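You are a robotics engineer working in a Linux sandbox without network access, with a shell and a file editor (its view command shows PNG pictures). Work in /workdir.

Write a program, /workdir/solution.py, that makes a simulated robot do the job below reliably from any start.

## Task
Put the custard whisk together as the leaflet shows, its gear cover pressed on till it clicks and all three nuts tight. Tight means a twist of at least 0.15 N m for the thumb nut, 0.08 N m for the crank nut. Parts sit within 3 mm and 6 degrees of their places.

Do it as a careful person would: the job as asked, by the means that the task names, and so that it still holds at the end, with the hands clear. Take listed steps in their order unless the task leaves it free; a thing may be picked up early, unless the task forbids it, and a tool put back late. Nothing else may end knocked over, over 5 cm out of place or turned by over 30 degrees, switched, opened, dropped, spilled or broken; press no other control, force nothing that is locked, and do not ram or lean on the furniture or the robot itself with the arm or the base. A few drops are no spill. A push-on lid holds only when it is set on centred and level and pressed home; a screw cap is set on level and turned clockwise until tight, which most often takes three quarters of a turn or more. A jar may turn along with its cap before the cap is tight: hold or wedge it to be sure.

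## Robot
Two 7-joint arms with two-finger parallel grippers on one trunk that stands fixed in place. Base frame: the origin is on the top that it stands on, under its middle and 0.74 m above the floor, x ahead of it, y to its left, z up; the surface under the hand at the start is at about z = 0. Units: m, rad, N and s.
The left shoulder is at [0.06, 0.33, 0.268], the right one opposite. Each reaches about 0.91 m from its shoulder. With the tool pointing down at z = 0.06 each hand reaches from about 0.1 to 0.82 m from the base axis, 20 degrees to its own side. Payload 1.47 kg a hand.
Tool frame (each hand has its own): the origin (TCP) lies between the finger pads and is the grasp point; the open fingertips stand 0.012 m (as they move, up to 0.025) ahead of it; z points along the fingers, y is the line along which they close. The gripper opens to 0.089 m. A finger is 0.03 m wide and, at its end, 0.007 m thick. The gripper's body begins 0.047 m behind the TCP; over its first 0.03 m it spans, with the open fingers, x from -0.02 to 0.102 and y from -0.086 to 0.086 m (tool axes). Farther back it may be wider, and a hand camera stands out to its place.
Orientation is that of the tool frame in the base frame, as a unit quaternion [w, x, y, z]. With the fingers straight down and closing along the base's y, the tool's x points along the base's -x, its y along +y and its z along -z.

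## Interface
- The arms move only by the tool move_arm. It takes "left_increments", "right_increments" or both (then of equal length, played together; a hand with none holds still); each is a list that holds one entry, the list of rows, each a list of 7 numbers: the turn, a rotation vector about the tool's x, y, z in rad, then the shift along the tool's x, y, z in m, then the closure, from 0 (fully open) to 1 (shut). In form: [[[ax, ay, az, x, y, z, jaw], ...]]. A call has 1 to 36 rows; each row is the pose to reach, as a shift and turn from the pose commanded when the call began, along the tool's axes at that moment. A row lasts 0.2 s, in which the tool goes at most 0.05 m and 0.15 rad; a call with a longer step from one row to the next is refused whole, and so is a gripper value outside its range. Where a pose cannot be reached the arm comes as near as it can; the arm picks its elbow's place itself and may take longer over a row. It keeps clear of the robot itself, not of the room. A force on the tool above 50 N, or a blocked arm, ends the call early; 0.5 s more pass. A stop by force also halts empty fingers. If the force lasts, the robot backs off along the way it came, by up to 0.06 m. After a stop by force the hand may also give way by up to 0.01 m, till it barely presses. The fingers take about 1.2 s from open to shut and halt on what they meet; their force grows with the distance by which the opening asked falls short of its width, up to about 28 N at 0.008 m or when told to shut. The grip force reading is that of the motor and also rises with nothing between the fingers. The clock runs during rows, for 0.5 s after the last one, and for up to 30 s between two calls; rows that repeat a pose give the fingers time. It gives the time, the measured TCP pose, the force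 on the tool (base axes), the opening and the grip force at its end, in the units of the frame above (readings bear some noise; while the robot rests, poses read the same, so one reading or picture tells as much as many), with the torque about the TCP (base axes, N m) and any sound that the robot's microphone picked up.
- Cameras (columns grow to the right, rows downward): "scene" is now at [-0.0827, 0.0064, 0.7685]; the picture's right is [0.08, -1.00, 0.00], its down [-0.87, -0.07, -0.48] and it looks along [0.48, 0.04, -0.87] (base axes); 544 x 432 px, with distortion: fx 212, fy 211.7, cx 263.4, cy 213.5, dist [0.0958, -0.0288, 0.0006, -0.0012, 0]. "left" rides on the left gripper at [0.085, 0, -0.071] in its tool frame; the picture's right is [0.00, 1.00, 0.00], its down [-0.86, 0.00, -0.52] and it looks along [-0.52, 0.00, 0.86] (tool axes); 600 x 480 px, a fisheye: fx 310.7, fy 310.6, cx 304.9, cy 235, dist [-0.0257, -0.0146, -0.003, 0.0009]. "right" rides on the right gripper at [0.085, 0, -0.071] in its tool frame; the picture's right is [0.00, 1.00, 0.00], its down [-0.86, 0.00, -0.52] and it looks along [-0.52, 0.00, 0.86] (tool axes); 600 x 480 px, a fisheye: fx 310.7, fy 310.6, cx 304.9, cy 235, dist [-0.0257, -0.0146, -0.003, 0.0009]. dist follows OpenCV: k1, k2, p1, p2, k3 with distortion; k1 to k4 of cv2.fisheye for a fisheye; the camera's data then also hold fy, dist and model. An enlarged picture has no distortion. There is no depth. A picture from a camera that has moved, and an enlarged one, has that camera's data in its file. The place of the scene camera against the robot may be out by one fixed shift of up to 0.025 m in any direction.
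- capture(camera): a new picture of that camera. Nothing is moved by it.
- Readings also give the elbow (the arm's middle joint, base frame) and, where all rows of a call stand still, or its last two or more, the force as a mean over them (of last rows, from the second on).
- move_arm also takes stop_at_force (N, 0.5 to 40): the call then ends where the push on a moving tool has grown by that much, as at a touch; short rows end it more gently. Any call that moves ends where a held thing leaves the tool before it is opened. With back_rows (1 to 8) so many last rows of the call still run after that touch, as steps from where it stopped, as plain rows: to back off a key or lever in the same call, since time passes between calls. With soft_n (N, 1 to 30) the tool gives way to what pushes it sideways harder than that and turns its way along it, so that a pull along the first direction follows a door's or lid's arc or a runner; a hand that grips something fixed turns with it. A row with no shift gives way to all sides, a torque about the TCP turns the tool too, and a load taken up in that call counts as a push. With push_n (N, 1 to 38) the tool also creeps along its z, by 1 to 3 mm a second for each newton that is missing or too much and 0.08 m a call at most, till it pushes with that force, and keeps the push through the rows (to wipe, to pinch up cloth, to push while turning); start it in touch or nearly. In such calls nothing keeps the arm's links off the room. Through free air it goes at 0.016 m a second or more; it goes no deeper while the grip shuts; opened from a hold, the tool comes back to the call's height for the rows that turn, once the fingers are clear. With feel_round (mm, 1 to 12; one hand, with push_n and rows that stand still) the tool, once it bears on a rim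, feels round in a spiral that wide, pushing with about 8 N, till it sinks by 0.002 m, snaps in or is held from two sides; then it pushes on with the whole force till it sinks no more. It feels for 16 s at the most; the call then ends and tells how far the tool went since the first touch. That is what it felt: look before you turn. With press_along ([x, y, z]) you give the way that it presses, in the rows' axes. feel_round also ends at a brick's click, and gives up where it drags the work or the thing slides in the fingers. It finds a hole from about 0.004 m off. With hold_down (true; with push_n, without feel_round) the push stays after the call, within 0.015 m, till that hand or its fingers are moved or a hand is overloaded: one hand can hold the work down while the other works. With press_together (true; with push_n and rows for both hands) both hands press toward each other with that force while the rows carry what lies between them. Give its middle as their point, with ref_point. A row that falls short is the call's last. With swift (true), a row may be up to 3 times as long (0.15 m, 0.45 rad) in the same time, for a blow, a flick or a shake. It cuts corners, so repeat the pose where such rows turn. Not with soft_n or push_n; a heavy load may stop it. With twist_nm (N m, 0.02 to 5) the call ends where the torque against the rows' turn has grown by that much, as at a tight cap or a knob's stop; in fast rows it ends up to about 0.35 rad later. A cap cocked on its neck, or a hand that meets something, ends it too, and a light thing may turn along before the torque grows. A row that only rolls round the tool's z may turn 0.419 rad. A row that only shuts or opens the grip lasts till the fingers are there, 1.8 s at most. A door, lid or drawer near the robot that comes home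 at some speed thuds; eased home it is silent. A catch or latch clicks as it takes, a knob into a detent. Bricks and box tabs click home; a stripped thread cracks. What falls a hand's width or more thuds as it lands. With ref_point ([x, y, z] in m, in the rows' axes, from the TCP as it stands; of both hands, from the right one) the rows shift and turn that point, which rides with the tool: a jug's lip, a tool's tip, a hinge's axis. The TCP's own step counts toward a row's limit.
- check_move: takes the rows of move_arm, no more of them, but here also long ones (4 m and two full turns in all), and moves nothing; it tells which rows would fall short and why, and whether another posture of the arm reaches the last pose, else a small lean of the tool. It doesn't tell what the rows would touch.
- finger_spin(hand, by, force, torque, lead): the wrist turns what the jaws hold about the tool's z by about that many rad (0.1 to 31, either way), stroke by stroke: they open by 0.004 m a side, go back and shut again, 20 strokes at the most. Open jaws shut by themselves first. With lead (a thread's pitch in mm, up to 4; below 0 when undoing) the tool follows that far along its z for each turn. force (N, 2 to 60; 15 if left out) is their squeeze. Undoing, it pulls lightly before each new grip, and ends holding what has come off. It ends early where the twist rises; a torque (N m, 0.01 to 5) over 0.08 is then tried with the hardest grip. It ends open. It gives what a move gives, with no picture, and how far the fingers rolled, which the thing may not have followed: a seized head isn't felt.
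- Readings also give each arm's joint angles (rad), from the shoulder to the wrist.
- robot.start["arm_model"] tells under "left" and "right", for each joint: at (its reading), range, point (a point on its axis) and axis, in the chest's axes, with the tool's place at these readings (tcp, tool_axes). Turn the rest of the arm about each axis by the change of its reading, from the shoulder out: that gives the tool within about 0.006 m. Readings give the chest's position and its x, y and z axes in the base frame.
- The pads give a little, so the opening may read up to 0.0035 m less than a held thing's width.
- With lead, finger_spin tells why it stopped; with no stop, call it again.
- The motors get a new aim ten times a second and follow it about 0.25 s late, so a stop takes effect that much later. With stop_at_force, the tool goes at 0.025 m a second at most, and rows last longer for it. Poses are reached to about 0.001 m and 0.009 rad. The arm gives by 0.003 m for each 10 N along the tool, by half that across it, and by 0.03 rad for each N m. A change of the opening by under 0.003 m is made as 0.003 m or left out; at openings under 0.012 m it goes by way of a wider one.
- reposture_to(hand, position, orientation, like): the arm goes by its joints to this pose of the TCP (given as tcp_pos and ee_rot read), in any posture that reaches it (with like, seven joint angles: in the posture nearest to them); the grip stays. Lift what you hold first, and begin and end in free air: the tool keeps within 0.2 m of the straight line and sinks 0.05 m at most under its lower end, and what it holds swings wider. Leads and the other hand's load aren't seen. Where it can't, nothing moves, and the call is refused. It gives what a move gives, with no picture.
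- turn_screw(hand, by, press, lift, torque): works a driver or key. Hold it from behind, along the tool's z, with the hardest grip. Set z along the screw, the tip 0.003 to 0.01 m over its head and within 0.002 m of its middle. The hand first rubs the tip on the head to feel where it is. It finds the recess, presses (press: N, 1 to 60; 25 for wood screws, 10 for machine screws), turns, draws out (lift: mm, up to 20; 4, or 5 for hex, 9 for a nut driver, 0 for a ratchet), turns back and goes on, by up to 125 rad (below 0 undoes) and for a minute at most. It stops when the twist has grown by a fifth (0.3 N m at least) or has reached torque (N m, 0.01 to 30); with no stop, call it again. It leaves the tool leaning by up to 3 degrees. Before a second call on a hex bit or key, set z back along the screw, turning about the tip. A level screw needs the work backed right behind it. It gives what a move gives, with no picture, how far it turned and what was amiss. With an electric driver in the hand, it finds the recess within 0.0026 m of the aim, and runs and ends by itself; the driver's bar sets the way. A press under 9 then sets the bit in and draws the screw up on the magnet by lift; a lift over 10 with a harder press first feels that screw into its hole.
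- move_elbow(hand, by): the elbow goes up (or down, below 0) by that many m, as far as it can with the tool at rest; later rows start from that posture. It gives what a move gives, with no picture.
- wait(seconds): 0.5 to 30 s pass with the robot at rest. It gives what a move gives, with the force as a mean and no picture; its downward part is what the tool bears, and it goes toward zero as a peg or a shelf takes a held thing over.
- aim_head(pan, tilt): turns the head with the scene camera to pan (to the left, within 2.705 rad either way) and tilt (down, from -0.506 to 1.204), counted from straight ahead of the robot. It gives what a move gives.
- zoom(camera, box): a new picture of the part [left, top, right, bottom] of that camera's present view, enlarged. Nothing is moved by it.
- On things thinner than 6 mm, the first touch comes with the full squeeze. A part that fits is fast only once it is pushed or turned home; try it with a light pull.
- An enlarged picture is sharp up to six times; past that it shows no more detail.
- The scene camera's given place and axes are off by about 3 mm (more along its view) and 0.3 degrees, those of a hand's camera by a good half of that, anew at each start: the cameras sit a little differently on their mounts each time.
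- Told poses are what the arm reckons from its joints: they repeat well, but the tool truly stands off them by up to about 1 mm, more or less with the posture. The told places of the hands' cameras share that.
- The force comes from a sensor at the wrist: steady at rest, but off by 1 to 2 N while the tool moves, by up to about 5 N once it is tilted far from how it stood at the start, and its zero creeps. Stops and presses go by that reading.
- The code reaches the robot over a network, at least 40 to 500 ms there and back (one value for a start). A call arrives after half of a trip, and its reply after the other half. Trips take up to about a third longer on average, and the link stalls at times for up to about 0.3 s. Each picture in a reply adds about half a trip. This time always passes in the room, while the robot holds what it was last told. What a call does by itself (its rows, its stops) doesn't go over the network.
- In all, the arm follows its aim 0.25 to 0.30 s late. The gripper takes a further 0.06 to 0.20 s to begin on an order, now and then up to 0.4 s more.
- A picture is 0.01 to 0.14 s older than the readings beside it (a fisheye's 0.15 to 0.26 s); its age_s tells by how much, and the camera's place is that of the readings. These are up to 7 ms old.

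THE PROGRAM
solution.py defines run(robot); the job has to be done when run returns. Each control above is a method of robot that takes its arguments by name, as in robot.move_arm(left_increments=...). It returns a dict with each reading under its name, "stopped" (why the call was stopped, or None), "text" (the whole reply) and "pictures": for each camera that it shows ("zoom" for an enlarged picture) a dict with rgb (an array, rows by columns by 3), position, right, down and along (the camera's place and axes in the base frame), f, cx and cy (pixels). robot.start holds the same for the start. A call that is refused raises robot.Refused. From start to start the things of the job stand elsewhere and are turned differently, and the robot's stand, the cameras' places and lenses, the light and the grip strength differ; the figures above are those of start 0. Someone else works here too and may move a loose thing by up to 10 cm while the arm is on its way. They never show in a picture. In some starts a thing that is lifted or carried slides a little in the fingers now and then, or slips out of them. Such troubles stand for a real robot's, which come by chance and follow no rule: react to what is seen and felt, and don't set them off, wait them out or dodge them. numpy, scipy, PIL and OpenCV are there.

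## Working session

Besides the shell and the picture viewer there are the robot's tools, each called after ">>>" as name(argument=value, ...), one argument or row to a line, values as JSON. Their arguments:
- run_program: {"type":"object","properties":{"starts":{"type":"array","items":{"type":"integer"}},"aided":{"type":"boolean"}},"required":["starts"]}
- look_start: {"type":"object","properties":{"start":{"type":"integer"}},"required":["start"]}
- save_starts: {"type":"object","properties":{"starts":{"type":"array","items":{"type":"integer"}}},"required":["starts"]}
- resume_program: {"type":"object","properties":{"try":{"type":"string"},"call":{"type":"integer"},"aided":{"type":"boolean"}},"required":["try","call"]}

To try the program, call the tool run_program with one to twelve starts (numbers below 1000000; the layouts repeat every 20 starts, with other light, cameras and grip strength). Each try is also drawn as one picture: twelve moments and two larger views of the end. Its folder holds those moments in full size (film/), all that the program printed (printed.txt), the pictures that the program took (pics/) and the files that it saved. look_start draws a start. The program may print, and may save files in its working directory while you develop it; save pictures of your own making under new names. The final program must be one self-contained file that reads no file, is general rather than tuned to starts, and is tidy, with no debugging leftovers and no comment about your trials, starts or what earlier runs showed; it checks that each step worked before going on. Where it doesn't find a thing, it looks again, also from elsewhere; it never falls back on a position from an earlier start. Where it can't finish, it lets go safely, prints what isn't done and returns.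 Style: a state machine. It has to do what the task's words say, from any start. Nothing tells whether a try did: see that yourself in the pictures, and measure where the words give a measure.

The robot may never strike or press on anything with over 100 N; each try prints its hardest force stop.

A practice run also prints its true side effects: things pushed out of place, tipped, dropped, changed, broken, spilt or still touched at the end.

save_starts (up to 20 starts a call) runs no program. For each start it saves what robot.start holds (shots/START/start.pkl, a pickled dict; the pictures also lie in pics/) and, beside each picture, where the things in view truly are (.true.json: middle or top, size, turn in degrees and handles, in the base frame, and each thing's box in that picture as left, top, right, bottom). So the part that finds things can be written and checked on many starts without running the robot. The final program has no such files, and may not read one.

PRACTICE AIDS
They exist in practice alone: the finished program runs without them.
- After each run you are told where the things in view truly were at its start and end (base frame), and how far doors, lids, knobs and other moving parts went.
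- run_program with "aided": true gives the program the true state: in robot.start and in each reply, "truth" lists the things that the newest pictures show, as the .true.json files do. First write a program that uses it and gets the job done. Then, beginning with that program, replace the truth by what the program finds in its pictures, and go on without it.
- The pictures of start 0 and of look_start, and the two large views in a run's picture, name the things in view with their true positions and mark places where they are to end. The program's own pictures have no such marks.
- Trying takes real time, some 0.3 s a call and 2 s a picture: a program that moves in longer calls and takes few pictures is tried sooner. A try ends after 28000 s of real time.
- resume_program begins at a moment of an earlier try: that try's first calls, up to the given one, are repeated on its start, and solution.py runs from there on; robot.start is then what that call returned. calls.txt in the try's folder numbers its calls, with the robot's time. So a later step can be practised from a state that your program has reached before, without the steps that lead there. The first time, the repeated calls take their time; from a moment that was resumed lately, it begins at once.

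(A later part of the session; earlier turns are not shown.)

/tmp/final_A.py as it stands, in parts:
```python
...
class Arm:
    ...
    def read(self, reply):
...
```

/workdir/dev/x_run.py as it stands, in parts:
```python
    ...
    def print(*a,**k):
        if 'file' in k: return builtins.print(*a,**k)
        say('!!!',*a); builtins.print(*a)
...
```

View /workdir/v/a.png

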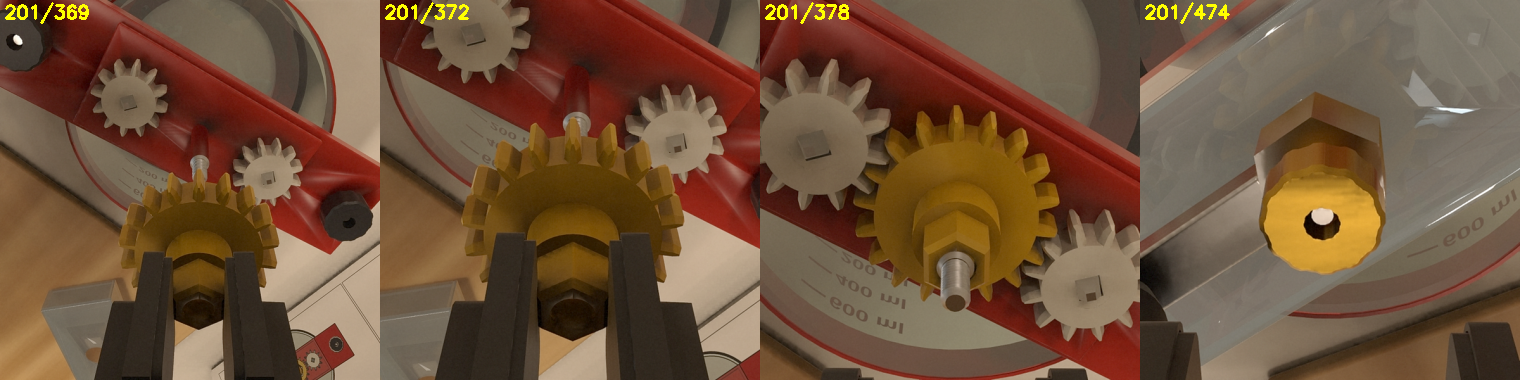

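>>> run_program(
  starts=[208,209,210,211,212,213],
)

```text
start 208: the program ran to its end; ended at 1352 s after 364 calls; force stops 0; side effects: none; picture: runs/035_start208/film.png
truly, at the start (base frame, m): whisk jar middle [0.413, 0.1, 0.053], turned -79.0 degrees; whisk bridge middle [0.51, 0.439, 0.04], turned -11.0 degrees; beater middle [0.417, 0.292, 0.025], turned 8.0 degrees; small gear middle [0.434, -0.309, 0.016], turned 69.0 degrees; beater middle [0.39, 0.35, 0.025], turned 8.0 degrees; small gear middle [0.339, -0.166, 0.016], turned 172.0 degrees; large gear middle [0.301, -0.281, 0.028], turned 78.0 degrees; crank middle [0.411, -0.124, 0.03], turned 80.0 degrees; thumb nut middle [0.52, 0.343, 0.009], turned 157.0 degrees; thumb nut middle [0.214, 0.256, 0.009], turned -91.0 degrees; gear cover middle [0.513, -0.213, 0.018], turned -87.0 degrees; crank nut middle [0.243, -0.068, 0.018], turned -163.0 degrees; gear board middle [0.368, -0.186, 0.005], turned -87.0 degrees; whisk leaflet middle [0.621, 0.087, 0.133], turned -90.0 degrees; beater board middle [0.368, 0.375, 0.014], turned -90.0 degrees
truly, at the end (base frame, m): whisk jar middle [0.413, 0.101, 0.053], turned -79.0 degrees; whisk bridge middle [0.414, 0.1, 0.113], turned -79.0 degrees; beater middle [0.406, 0.137, 0.061], turned 11.0 degrees; small gear middle [0.421, 0.064, 0.102], turned 13.0 degrees; beater middle [0.42, 0.064, 0.061], turned 13.0 degrees; small gear middle [0.407, 0.136, 0.102], turned -79.0 degrees; large gear middle [0.413, 0.1, 0.114], turned 161.0 degrees; crank middle [0.408, 0.126, 0.138], turned 101.0 degrees; thumb nut middle [0.43, 0.014, 0.101], turned -77.0 degrees; thumb nut middle [0.396, 0.187, 0.101], turned -5.0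 degrees; gear cover middle [0.414, 0.1, 0.105], turned 101.0 degrees; crank nut middle [0.414, 0.1, 0.14], turned 105.0 degrees; beater board middle [0.368, 0.375, 0.014], turned -90.0 degrees; gear board middle [0.368, -0.186, 0.005], turned -87.0 degrees
crank: it does not go into its seat
crank nut: it does not go into its seat
The whisk is together.

start 209: the program ran to its end; ended at 1433 s after 434 calls; force stops 0; side effects: none; picture: runs/035_start209/film.png
truly, at the start (base frame, m): whisk jar middle [0.384, 0.047, 0.053], turned -89.0 degrees; whisk bridge middle [0.406, 0.435, 0.041], turned 75.0 degrees; beater middle [0.454, 0.248, 0.025], turned 80.0 degrees; small gear middle [0.19, -0.04, 0.006], turned -136.0 degrees; beater middle [0.312, 0.371, 0.061], turned 90.0 degrees; small gear middle [0.327, -0.216, 0.016], turned 108.0 degrees; large gear middle [0.413, -0.4, 0.026], turned 126.0 degrees; crank middle [0.505, -0.384, 0.026], turned 1.0 degrees; thumb nut middle [0.268, 0.104, 0.009], turned 173.0 degrees; thumb nut middle [0.404, 0.205, 0.011], turned -49.0 degrees; gear cover middle [0.437, -0.214, 0.023], turned 173.0 degrees; crank nut middle [0.5, -0.299, 0.011], turned -93.0 degrees; gear board middle [0.366, -0.255, 0.005], turned -92.0 degrees; whisk leaflet middle [0.612, 0.074, 0.133], turned -88.0 degrees; beater board middle [0.362, 0.356, 0.014], turned -90.0 degrees; clamp nut middle [0.487, -0.2, 0.68], turned 90.0 degrees
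truly, at the end (base frame, m): whisk jar middle [0.376, 0.055, 0.053], turned -89.0 degrees; whisk bridge middle [0.377, 0.054, 0.113], turned 91.0 degrees; beater middle [0.375, 0.092, 0.061], turned 6.0 degrees; small gear middle [0.375, 0.093, 0.102], turned -84.0 degrees; beater middle [0.377, 0.017, 0.061], turned -180.0 degrees; small gear middle [0.377, 0.017, 0.102], turned -179.0 degrees; large gear middle [0.377, 0.054, 0.114], turned 91.0 degrees; crank middle [0.376, 0.08, 0.138], turned 91.0 degrees; thumb nut middle [0.378, -0.033, 0.101], turned 65.0 degrees; thumb nut middle [0.374, 0.143, 0.101], turned -42.0 degrees; gear cover middle [0.377, 0.054, 0.105], turned -89.0 degrees; crank nut middle [0.377, 0.054, 0.14], turned 122.0 degrees; gear board middle [0.366, -0.255, 0.005], turned -92.0 degrees; beater board middle [0.362, 0.356, 0.014], turned -90.0 degrees
beater: it does not stay in line with its seat
large gear: the right arm did not get where it was sent (stopped in row 1 (right hand): the held thing left the tool; the commanded pose is now the measured one)
large gear: the large gear is not where it was
crank nut: the crank nut does not lie as it did
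crank nut: the crank nut is not where it was
The whisk is together.

start 210: the program ran to its end; ended at 1393 s after 377 calls; force stops 0; side effects: none; picture: runs/035_start210/film.png
truly, at the start (base frame, m): whisk jar middle [0.378, 0.069, 0.053], turned -89.0 degrees; whisk bridge middle [0.478, 0.392, 0.041], turned 12.0 degrees; beater middle [0.222, 0.194, 0.051], turned 45.0 degrees; small gear middle [0.588, -0.339, 0.006], turned 9.0 degrees; beater middle [0.392, 0.318, 0.025], turned 95.0 degrees; small gear middle [0.336, -0.253, 0.016], turned -43.0 degrees; large gear middle [0.439, -0.161, 0.028], turned -36.0 degrees; crank middle [0.333, -0.107, 0.03], turned -44.0 degrees; thumb nut middle [0.211, 0.257, 0.009], turned 85.0 degrees; thumb nut middle [0.262, 0.121, 0.009], turned -148.0 degrees; gear cover middle [0.318, -0.424, 0.013], turned 2.0 degrees; crank nut middle [0.275, -0.343, 0.018], turned -162.0 degrees; whisk leaflet middle [0.621, 0.043, 0.133], turned -88.0 degrees; gear board middle [0.355, -0.223, 0.005], turned -88.0 degrees; beater board middle [0.368, 0.325, 0.014], turned -90.0 degrees
truly, at the end (base frame, m): whisk jar middle [0.377, 0.069, 0.053], turned -88.0 degrees; whisk bridge middle [0.377, 0.069, 0.113], turned -88.0 degrees; beater middle [0.379, 0.032, 0.061], turned 2.0 degrees; small gear middle [0.376, 0.106, 0.102], turned 93.0 degrees; beater middle [0.376, 0.106, 0.061], turned 96.0 degrees; small gear middle [0.379, 0.032, 0.102], turned 2.0 degrees; large gear middle [0.378, 0.068, 0.114], turned -28.0 degrees; crank middle [0.378, 0.042, 0.138], turned -88.0 degrees; thumb nut middle [0.38, -0.019, 0.101], turned 151.0 degrees; thumb nut middle [0.374, 0.157, 0.101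], turned 116.0 degrees; gear cover middle [0.377, 0.069, 0.105], turned 92.0 degrees; crank nut middle [0.377, 0.069, 0.14], turned 154.0 degrees; gear board middle [0.355, -0.223, 0.005], turned -88.0 degrees; beater board middle [0.368, 0.325, 0.014], turned -90.0 degrees
bridge: the left arm did not get where it was sent (stopped in row 8 (left hand): the held thing left the tool; the commanded pose is now the measured one)
bridge: the bridge is not where it was
thumb nut: it is not home
The whisk is together.

start 211: the program ran to its end; ended at 1176 s after 321 calls; force stops 0; side effects: none; picture: runs/035_start211/film.png
truly, at the start (base frame, m): whisk jar middle [0.396, 0.014, 0.053], turned -93.0 degrees; whisk bridge middle [0.436, 0.354, 0.041], turned 58.0 degrees; beater middle [0.424, 0.19, 0.025], turned -46.0 degrees; small gear middle [0.579, -0.28, 0.006], turned 57.0 degrees; beater middle [0.323, 0.287, 0.061], turned 92.0 degrees; small gear middle [0.31, -0.259, 0.016], turned 106.0 degrees; large gear middle [0.169, -0.174, 0.023], turned -113.0 degrees; crank middle [0.411, -0.364, 0.03], turned -16.0 degrees; thumb nut middle [0.234, -0.086, 0.009], turned -40.0 degrees; thumb nut middle [0.214, 0.273, 0.009], turned -25.0 degrees; gear cover middle [0.35, -0.16, 0.023], turned 7.0 degrees; crank nut middle [0.528, -0.338, 0.008], turned -86.0 degrees; gear board middle [0.322, -0.276, 0.005], turned -82.0 degrees; whisk leaflet middle [0.623, -0.013, 0.133], turned -90.0 degrees; beater board middle [0.374, 0.274, 0.014], turned -88.0 degrees
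truly, at the end (base frame, m): whisk jar middle [0.401, 0.006, 0.053], turned -99.0 degrees; whisk bridge middle [0.401, 0.006, 0.113], turned 81.0 degrees; beater middle [0.407, 0.043, 0.061], turned -3.0 degrees; small gear middle [0.407, 0.043, 0.102], turned -98.0 degrees; beater middle [0.395, -0.031, 0.061], turned 87.0 degrees; small gear middle [0.395, -0.031, 0.102], turned 172.0 degrees; large gear middle [0.401, 0.007, 0.114], turned 141.0 degrees; crank middle [0.405, 0.032, 0.138], turned 82.0 degrees; thumb nut middle [0.387, -0.081, 0.101], turned 99.0 degrees; thumb nut middle [0.414, 0.093, 0.101], turned -48.0 degrees; gear cover middle [0.401, 0.006, 0.105], turned 81.0 degrees; crank nut middle [0.401, 0.006, 0.14], turned 14.0 degrees; gear board middle [0.322, -0.276, 0.005], turned -82.0 degrees; beater board middle [0.374, 0.274, 0.014], turned -88.0 degrees
The whisk is together.

start 212: the program ran to its end; ended at 1381 s after 407 calls; force stops 0; side effects: none; picture: runs/035_start212/film.png
truly, at the start (base frame, m): whisk jar middle [0.378, 0.194, 0.053], turned -99.0 degrees; whisk bridge middle [0.435, 0.458, 0.041], turned -108.0 degrees; beater middle [0.257, 0.501, 0.025], turned -134.0 degrees; small gear middle [0.501, -0.246, 0.006], turned -38.0 degrees; beater middle [0.318, 0.497, 0.061], turned 95.0 degrees; small gear middle [0.327, -0.021, 0.016], turned 103.0 degrees; large gear middle [0.215, 0.123, 0.018], turned 101.0 degrees; crank middle [0.272, -0.245, 0.02], turned 39.0 degrees; thumb nut middle [0.234, 0.46, 0.012], turned 85.0 degrees; thumb nut middle [0.248, 0.238, 0.009], turned 24.0 degrees; gear cover middle [0.249, -0.011, 0.023], turned 91.0 degrees; crank nut middle [0.336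, -0.202, 0.018], turned -91.0 degrees; whisk leaflet middle [0.625, 0.185, 0.133], turned -93.0 degrees; gear board middle [0.368, -0.075, 0.005], turned -90.0 degrees; beater board middle [0.369, 0.486, 0.014], turned -85.0 degrees
truly, at the end (base frame, m): whisk jar middle [0.377, 0.195, 0.053], turned -99.0 degrees; whisk bridge middle [0.377, 0.195, 0.113], turned -99.0 degrees; beater middle [0.383, 0.232, 0.061], turned -100.0 degrees; small gear middle [0.383, 0.232, 0.102], turned -10.0 degrees; beater middle [0.371, 0.158, 0.061], turned 74.0 degrees; small gear middle [0.371, 0.158, 0.102], turned 170.0 degrees; large gear middle [0.377, 0.195, 0.114], turned -159.0 degrees; crank middle [0.373, 0.169, 0.138], turned -99.0 degrees; thumb nut middle [0.391, 0.282, 0.101], turned -153.0 degrees; thumb nut middle [0.363, 0.108, 0.101], turned 3.0 degrees; gear cover middle [0.377, 0.195, 0.105], turned 81.0 degrees; crank nut middle [0.377, 0.195, 0.14], turned -31.0 degrees; beater board middle [0.369, 0.486, 0.014], turned -85.0 degrees
beater: something is in the fingers' way
thumb nut: it is not home
crank: the left arm did not get where it was sent (None)
The whisk is together.

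start 213: the program ran to its end; ended at 1371 s after 385 calls; force stops 0; side effects: none; picture: runs/035_start213/film.png
truly, at the start (base frame, m): whisk jar middle [0.309, 0.035, 0.053], turned -93.0 degrees; whisk bridge middle [0.322, 0.405, 0.041], turned -85.0 degrees; beater middle [0.389, 0.237, 0.019], turned -180.0 degrees; small gear middle [0.181, 0.08, 0.006], turned -134.0 degrees; beater middle [0.218, 0.34, 0.061], turned 90.0 degrees; small gear middle [0.286, -0.241, 0.016], turned -97.0 degrees; large gear middle [0.401, -0.336, 0.023], turned 7.0 degrees; crank middle [0.171, -0.403, 0.012], turned -17.0 degrees; thumb nut middle [0.326, 0.21, 0.019], turned -3.0 degrees; thumb nut middle [0.127, 0.211, 0.009], turned 144.0 degrees; gear cover middle [0.114, -0.108, 0.019], turned 150.0 degrees; crank nut middle [0.305, -0.423, 0.008], turned -26.0 degrees; whisk leaflet middle [0.524, 0.005, 0.133], turned -93.0 degrees; gear board middle [0.261, -0.223, 0.005], turned -91.0 degrees; beater board middle [0.268, 0.325, 0.014], turned -90.0 degrees
truly, at the end (base frame, m): whisk jar middle [0.309, 0.035, 0.053], turned -93.0 degrees; whisk bridge middle [0.308, 0.036, 0.113], turned 87.0 degrees; beater middle [0.31, 0.073, 0.061], turned -3.0 degrees; small gear middle [0.311, 0.073, 0.102], turned 177.0 degrees; beater middle [0.307, -0.002, 0.061], turned -3.0 degrees; small gear middle [0.307, -0.002, 0.102], turned -3.0 degrees; large gear middle [0.308, 0.036, 0.114], turned 27.0 degrees; crank middle [0.306, 0.01, 0.138], turned -94.0 degrees; thumb nut middle [0.304, -0.052, 0.101], turned 157.0 degrees; thumb nut middle [0.313, 0.123, 0.101], turned 115.0 degrees; gear cover middle [0.308, 0.036, 0.105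], turned 87.0 degrees; crank nut middle [0.308, 0.036, 0.14], turned 65.0 degrees; gear board middle [0.261, -0.223, 0.005], turned -91.0 degrees; beater board middle [0.268, 0.325, 0.014], turned -90.0 degrees
thumb nut: the right arm has no clear way
thumb nut: the right arm has no clear way
thumb nut: the right arm did not get where it was sent (None)
The whisk is together.
```

```bash
cd /workdir; cmp solution.py /tmp/final_A.py && echo same; ls runs | tail -8; for r in runs/03[45]_start*; do echo "$(basename $r) spins: $(grep -c finger_spin $r/calls.txt)"; done | tr '\n' ';'
```

```text
same
034_start206
034_start207
035_start208
035_start209
035_start210
035_start211
035_start212
035_start213
034_start200 spins: 9;034_start201 spins: 8;034_start202 spins: 9;034_start203 spins: 9;034_start204 spins: 9;034_start205 spins: 9;034_start206 spins: 9;034_start207 spins: 9;035_start208 spins: 9;035_start209 spins: 9;035_start210 spins: 11;035_start211 spins: 9;035_start212 spins: 9;035_start213 spins: 9;
```

View /workdir/runs/035_start212/film.png

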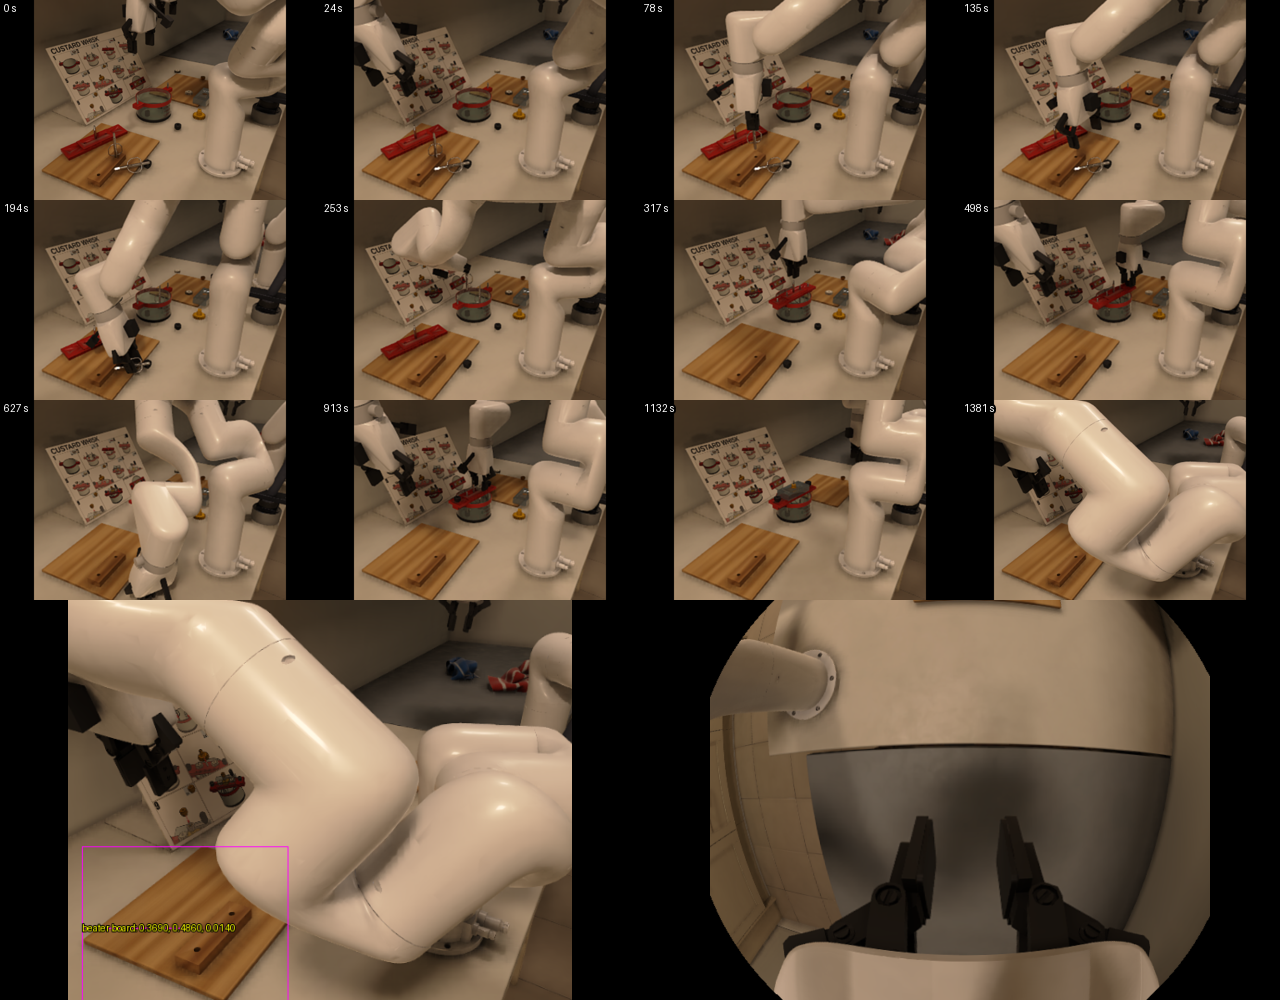

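>>> run_program(
  starts=[214,215,216,217,218,219],
)

```text
start 214: the program ran to its end; ended at 1180 s after 320 calls; force stops 0; side effects: none; picture: runs/036_start214/film.png
truly, at the start (base frame, m): whisk jar middle [0.387, 0.09, 0.053], turned 90.0 degrees; whisk bridge middle [0.477, 0.481, 0.041], turned -150.0 degrees; beater middle [0.469, 0.231, 0.051], turned 35.0 degrees; small gear middle [0.553, -0.276, 0.006], turned -77.0 degrees; beater middle [0.417, 0.346, 0.025], turned 75.0 degrees; small gear middle [0.36, -0.163, 0.016], turned -26.0 degrees; large gear middle [0.245, -0.112, 0.026], turned 31.0 degrees; crank middle [0.35, -0.104, 0.03], turned -4.0 degrees; thumb nut middle [0.284, 0.407, 0.019], turned -9.0 degrees; thumb nut middle [0.468, 0.353, 0.019], turned -44.0 degrees; gear cover middle [0.438, -0.113, 0.023], turned -93.0 degrees; crank nut middle [0.436, -0.268, 0.018], turned 142.0 degrees; gear board middle [0.37, -0.17, 0.005], turned -93.0 degrees; beater board middle [0.368, 0.375, 0.014], turned -90.0 degrees; whisk leaflet middle [0.627, 0.084, 0.133], turned -90.0 degrees
truly, at the end (base frame, m): whisk jar middle [0.387, 0.09, 0.053], turned 90.0 degrees; whisk bridge middle [0.387, 0.089, 0.113], turned 90.0 degrees; beater middle [0.387, 0.052, 0.061], turned -86.0 degrees; small gear middle [0.387, 0.127, 0.102], turned -1.0 degrees; beater middle [0.387, 0.127, 0.061], turned -1.0 degrees; small gear middle [0.386, 0.052, 0.102], turned 1.0 degrees; large gear middle [0.387, 0.089, 0.114], turned 90.0 degrees; crank middle [0.387, 0.115, 0.138], turned 90.0 degrees; thumb nut middle [0.387, 0.178, 0.101], turned -146.0 degrees; thumb nut middle [0.387, 0.002, 0.101], turned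 170.0 degrees; gear cover middle [0.387, 0.089, 0.105], turned 90.0 degrees; crank nut middle [0.387, 0.089, 0.14], turned -148.0 degrees; beater board middle [0.368, 0.375, 0.014], turned -90.0 degrees; gear board middle [0.37, -0.17, 0.005], turned -93.0 degrees
beater: the beater does not lie as it did
beater: the beater is not where it was
The whisk is together.

start 215: the program ran to its end; ended at 1262 s after 329 calls; force stops 0; side effects: none; picture: runs/036_start215/film.png
truly, at the start (base frame, m): whisk jar middle [0.353, 0.11, 0.053], turned -80.0 degrees; whisk bridge middle [0.429, 0.441, 0.041], turned -28.0 degrees; beater middle [0.185, 0.404, 0.051], turned -112.0 degrees; small gear middle [0.193, -0.148, 0.016], turned 109.0 degrees; beater middle [0.268, 0.404, 0.061], turned 87.0 degrees; small gear middle [0.302, -0.215, 0.016], turned -58.0 degrees; large gear middle [0.311, -0.337, 0.018], turned -16.0 degrees; crank middle [0.441, -0.221, 0.025], turned 144.0 degrees; thumb nut middle [0.402, 0.343, 0.019], turned 69.0 degrees; thumb nut middle [0.188, 0.172, 0.009], turned -100.0 degrees; gear cover middle [0.342, -0.111, 0.023], turned 19.0 degrees; crank nut middle [0.426, -0.043, 0.01], turned -5.0 degrees; whisk leaflet middle [0.573, 0.119, 0.133], turned -91.0 degrees; gear board middle [0.298, -0.171, 0.005], turned -98.0 degrees; beater board middle [0.317, 0.386, 0.014], turned -93.0 degrees
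truly, at the end (base frame, m): whisk jar middle [0.353, 0.11, 0.053], turned -80.0 degrees; whisk bridge middle [0.353, 0.111, 0.113], turned -80.0 degrees; beater middle [0.359, 0.073, 0.061], turned 100.0 degrees; small gear middle [0.346, 0.147, 0.102], turned 100.0 degrees; beater middle [0.347, 0.147, 0.061], turned 14.0 degrees; small gear middle [0.359, 0.073, 0.102], turned 10.0 degrees; large gear middle [0.353, 0.11, 0.114], turned 40.0 degrees; crank middle [0.358, 0.085, 0.138], turned -80.0 degrees; thumb nut middle [0.338, 0.197, 0.101], turned -39.0 degrees; thumb nut middle [0.367, 0.024, 0.101], turned -76.0 degrees; gear cover middle [0.353, 0.111, 0.105], turned 100.0 degrees; crank nut middle [0.353, 0.111, 0.14], turned 179.0 degrees; beater board middle [0.317, 0.386, 0.014], turned -93.0 degrees; gear board middle [0.298, -0.171, 0.005], turned -98.0 degrees
The whisk is together.

start 216: the program ran to its end; ended at 1267 s after 380 calls; force stops 0; side effects: none; picture: runs/036_start216/film.png
truly, at the start (base frame, m): whisk jar middle [0.374, 0.016, 0.053], turned -86.0 degrees; whisk bridge middle [0.495, 0.338, 0.041], turned 76.0 degrees; beater middle [0.423, 0.189, 0.025], turned -54.0 degrees; small gear middle [0.368, -0.141, 0.014], turned 151.0 degrees; beater middle [0.385, 0.329, 0.025], turned 34.0 degrees; small gear middle [0.385, -0.305, 0.016], turned 95.0 degrees; large gear middle [0.265, -0.434, 0.023], turned 8.0 degrees; crank middle [0.47, -0.198, 0.03], turned 68.0 degrees; thumb nut middle [0.261, 0.425, 0.009], turned 13.0 degrees; thumb nut middle [0.329, 0.185, 0.019], turned -29.0 degrees; gear cover middle [0.204, -0.066, 0.013], turned -147.0 degrees; crank nut middle [0.36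, -0.458, 0.008], turned -55.0 degrees; gear board middle [0.371, -0.28, 0.005], turned -91.0 degrees; whisk leaflet middle [0.624, -0.01, 0.133], turned -88.0 degrees; beater board middle [0.368, 0.275, 0.014], turned -90.0 degrees
truly, at the end (base frame, m): whisk jar middle [0.374, 0.015, 0.053], turned -87.0 degrees; whisk bridge middle [0.374, 0.015, 0.113], turned 93.0 degrees; beater middle [0.376, -0.023, 0.061], turned 3.0 degrees; small gear middle [0.372, 0.052, 0.102], turned -87.0 degrees; beater middle [0.372, 0.052, 0.061], turned 9.0 degrees; small gear middle [0.376, -0.023, 0.102], turned -177.0 degrees; large gear middle [0.374, 0.015, 0.114], turned 153.0 degrees; crank middle [0.373, 0.04, 0.138], turned 93.0 degrees; thumb nut middle [0.369, 0.103, 0.101], turned 154.0 degrees; thumb nut middle [0.379, -0.073, 0.101], turned 113.0 degrees; gear cover middle [0.374, 0.015, 0.105], turned -87.0 degrees; crank nut middle [0.374, 0.015, 0.14], turned 71.0 degrees; gear board middle [0.371, -0.28, 0.005], turned -91.0 degrees; beater board middle [0.368, 0.275, 0.014], turned -90.0 degrees
The whisk is together.

start 217: the program ran to its end; ended at 1159 s after 338 calls; force stops 0; side effects: none; picture: runs/036_start217/film.png
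truly, at the start (base frame, m): whisk jar middle [0.31, 0.052, 0.053], turned 172.0 degrees; whisk bridge middle [0.451, 0.37, 0.04], turned -179.0 degrees; beater middle [0.485, 0.305, 0.051], turned 5.0 degrees; small gear middle [0.274, -0.145, 0.016], turned -106.0 degrees; beater middle [0.302, 0.277, 0.025], turned 39.0 degrees; small gear middle [0.285, -0.203, 0.016], turned -67.0 degrees; large gear middle [0.28, -0.398, 0.018], turned -15.0 degrees; crank middle [0.144, -0.179, 0.012], turned 82.0 degrees; thumb nut middle [0.163, -0.036, 0.009], turned -14.0 degrees; thumb nut middle [0.272, 0.484, 0.009], turned 157.0 degrees; gear cover middle [0.435, -0.258, 0.022], turned -32.0 degrees; crank nut middle [0.29, -0.097, 0.018], turned 136.0 degrees; whisk leaflet middle [0.567, 0.059, 0.133], turned -89.0 degrees; gear board middle [0.309, -0.218, 0.005], turned -93.0 degrees; beater board middle [0.308, 0.316, 0.014], turned -92.0 degrees
truly, at the end (base frame, m): whisk jar middle [0.309, 0.053, 0.053], turned 172.0 degrees; whisk bridge middle [0.309, 0.053, 0.113], turned 172.0 degrees; beater middle [0.346, 0.048, 0.061], turned -11.0 degrees; small gear middle [0.346, 0.048, 0.102], turned 172.0 degrees; beater middle [0.272, 0.058, 0.061], turned 85.0 degrees; small gear middle [0.272, 0.058, 0.102], turned -98.0 degrees; large gear middle [0.309, 0.053, 0.114], turned 112.0 degrees; crank middle [0.335, 0.049, 0.138], turned -8.0 degrees; thumb nut middle [0.222, 0.065, 0.101], turned 40.0 degrees; thumb nut middle [0.396, 0.04, 0.101], turned 31.0 degrees; gear cover middle [0.309, 0.053, 0.105], turned -8.0 degrees; crank nut middle [0.309, 0.053, 0.14], turned 128.0 degrees; gear board middle [0.309, -0.218, 0.005], turned -93.0 degrees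; beater board middle [0.308, 0.316, 0.014], turned -92.0 degrees
The whisk is together.

start 218: the program ran to its end; ended at 1172 s after 324 calls; force stops 0; side effects: none; picture: runs/036_start218/film.png
truly, at the start (base frame, m): whisk jar middle [0.334, 0.047, 0.053], turned 106.0 degrees; whisk bridge middle [0.439, 0.448, 0.041], turned 73.0 degrees; beater middle [0.264, 0.448, 0.025], turned 78.0 degrees; small gear middle [0.156, -0.042, 0.006], turned -81.0 degrees; beater middle [0.314, 0.369, 0.061], turned 96.0 degrees; small gear middle [0.352, -0.225, 0.016], turned 107.0 degrees; large gear middle [0.217, -0.226, 0.018], turned 171.0 degrees; crank middle [0.475, -0.319, 0.03], turned 75.0 degrees; thumb nut middle [0.264, 0.342, 0.019], turned 32.0 degrees; thumb nut middle [0.302, 0.236, 0.019], turned 96.0 degrees; gear cover middle [0.337, -0.405, 0.018], turned 36.0 degrees; crank nut middle [0.517, -0.232, 0.008], turned 47.0 degrees; gear board middle [0.368, -0.225, 0.005], turned -90.0 degrees; whisk leaflet middle [0.619, 0.07, 0.133], turned -91.0 degrees; beater board middle [0.365, 0.36, 0.014], turned -84.0 degrees
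truly, at the end (base frame, m): whisk jar middle [0.333, 0.049, 0.053], turned 106.0 degrees; whisk bridge middle [0.333, 0.049, 0.113], turned 106.0 degrees; beater middle [0.322, 0.085, 0.061], turned -166.0 degrees; small gear middle [0.322, 0.085, 0.102], turned -74.0 degrees; beater middle [0.343, 0.012, 0.061], turned 100.0 degrees; small gear middle [0.344, 0.012, 0.102], turned -164.0 degrees; large gear middle [0.333, 0.049, 0.114], turned 167.0 degrees; crank middle [0.326, 0.074, 0.138], turned 106.0 degrees; thumb nut middle [0.357, -0.036, 0.101], turned 39.0 degrees; thumb nut middle [0.308, 0.133, 0.101], turned -20.0 degrees; gear cover middle [0.333, 0.049, 0.105], turned 106.0 degrees; crank nut middle [0.333, 0.049, 0.14], turned 166.0 degrees; beater board middle [0.365, 0.36, 0.014], turned -84.0 degrees; gear board middle [0.368, -0.225, 0.005], turned -90.0 degrees
The whisk is together.

start 219: the program ran to its end; ended at 1473 s after 399 calls; force stops 0; side effects: none; picture: runs/036_start219/film.png
truly, at the start (base frame, m): whisk jar middle [0.397, 0.01, 0.053], turned -100.0 degrees; whisk bridge middle [0.419, 0.393, 0.041], turned -177.0 degrees; beater middle [0.216, 0.357, 0.022], turned 2.0 degrees; small gear middle [0.27, -0.162, 0.016], turned -77.0 degrees; beater middle [0.331, 0.26, 0.025], turned -99.0 degrees; small gear middle [0.318, -0.293, 0.016], turned -143.0 degrees; large gear middle [0.355, -0.372, 0.028], turned 159.0 degrees; crank middle [0.466, -0.343, 0.03], turned 32.0 degrees; thumb nut middle [0.281, 0.185, 0.019], turned 95.0 degrees; thumb nut middle [0.263, 0.433, 0.012], turned -168.0 degrees; gear cover middle [0.424, -0.212, 0.023], turned -89.0 degrees; crank nut middle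 [0.407, -0.463, 0.008], turned 11.0 degrees; gear board middle [0.36, -0.273, 0.005], turned -89.0 degrees; beater board middle [0.356, 0.29, 0.014], turned -81.0 degrees; whisk leaflet middle [0.623, 0.021, 0.133], turned -92.0 degrees; clamp nut middle [0.487, -0.185, 0.68], turned 90.0 degrees
truly, at the end (base frame, m): whisk jar middle [0.396, 0.01, 0.053], turned -101.0 degrees; whisk bridge middle [0.395, 0.01, 0.113], turned 79.0 degrees; beater middle [0.403, 0.047, 0.061], turned -5.0 degrees; small gear middle [0.403, 0.047, 0.102], turned 79.0 degrees; beater middle [0.389, -0.027, 0.061], turned -9.0 degrees; small gear middle [0.389, -0.027, 0.102], turned -100.0 degrees; large gear middle [0.396, 0.01, 0.114], turned -102.0 degrees; crank middle [0.4, 0.035, 0.138], turned 79.0 degrees; thumb nut middle [0.379, -0.077, 0.101], turned 9.0 degrees; thumb nut middle [0.412, 0.096, 0.101], turned 136.0 degrees; gear cover middle [0.395, 0.01, 0.105], turned 79.0 degrees; crank nut middle [0.395, 0.01, 0.14], turned 140.0 degrees; gear board middle [0.36, -0.273, 0.005], turned -89.0 degrees; hand wheel middle [0.5, -0.385, 0.676], turned 90.0 degrees; beater board middle [0.356, 0.29, 0.014], turned -81.0 degrees
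thumb nut: it is not home
The whisk is together.
```

```bash
cd /workdir && cmp solution.py /tmp/final_A.py && echo "identical to the tested build" && python3 -c "import ast;t=ast.parse(open('solution.py').read());print('run defined:',any(isinstance(n,ast.FunctionDef) and n.name=='run' for n in t.body))" && wc -l solution.py
```

```text
identical to the tested build
run defined: True
2404 solution.py
```

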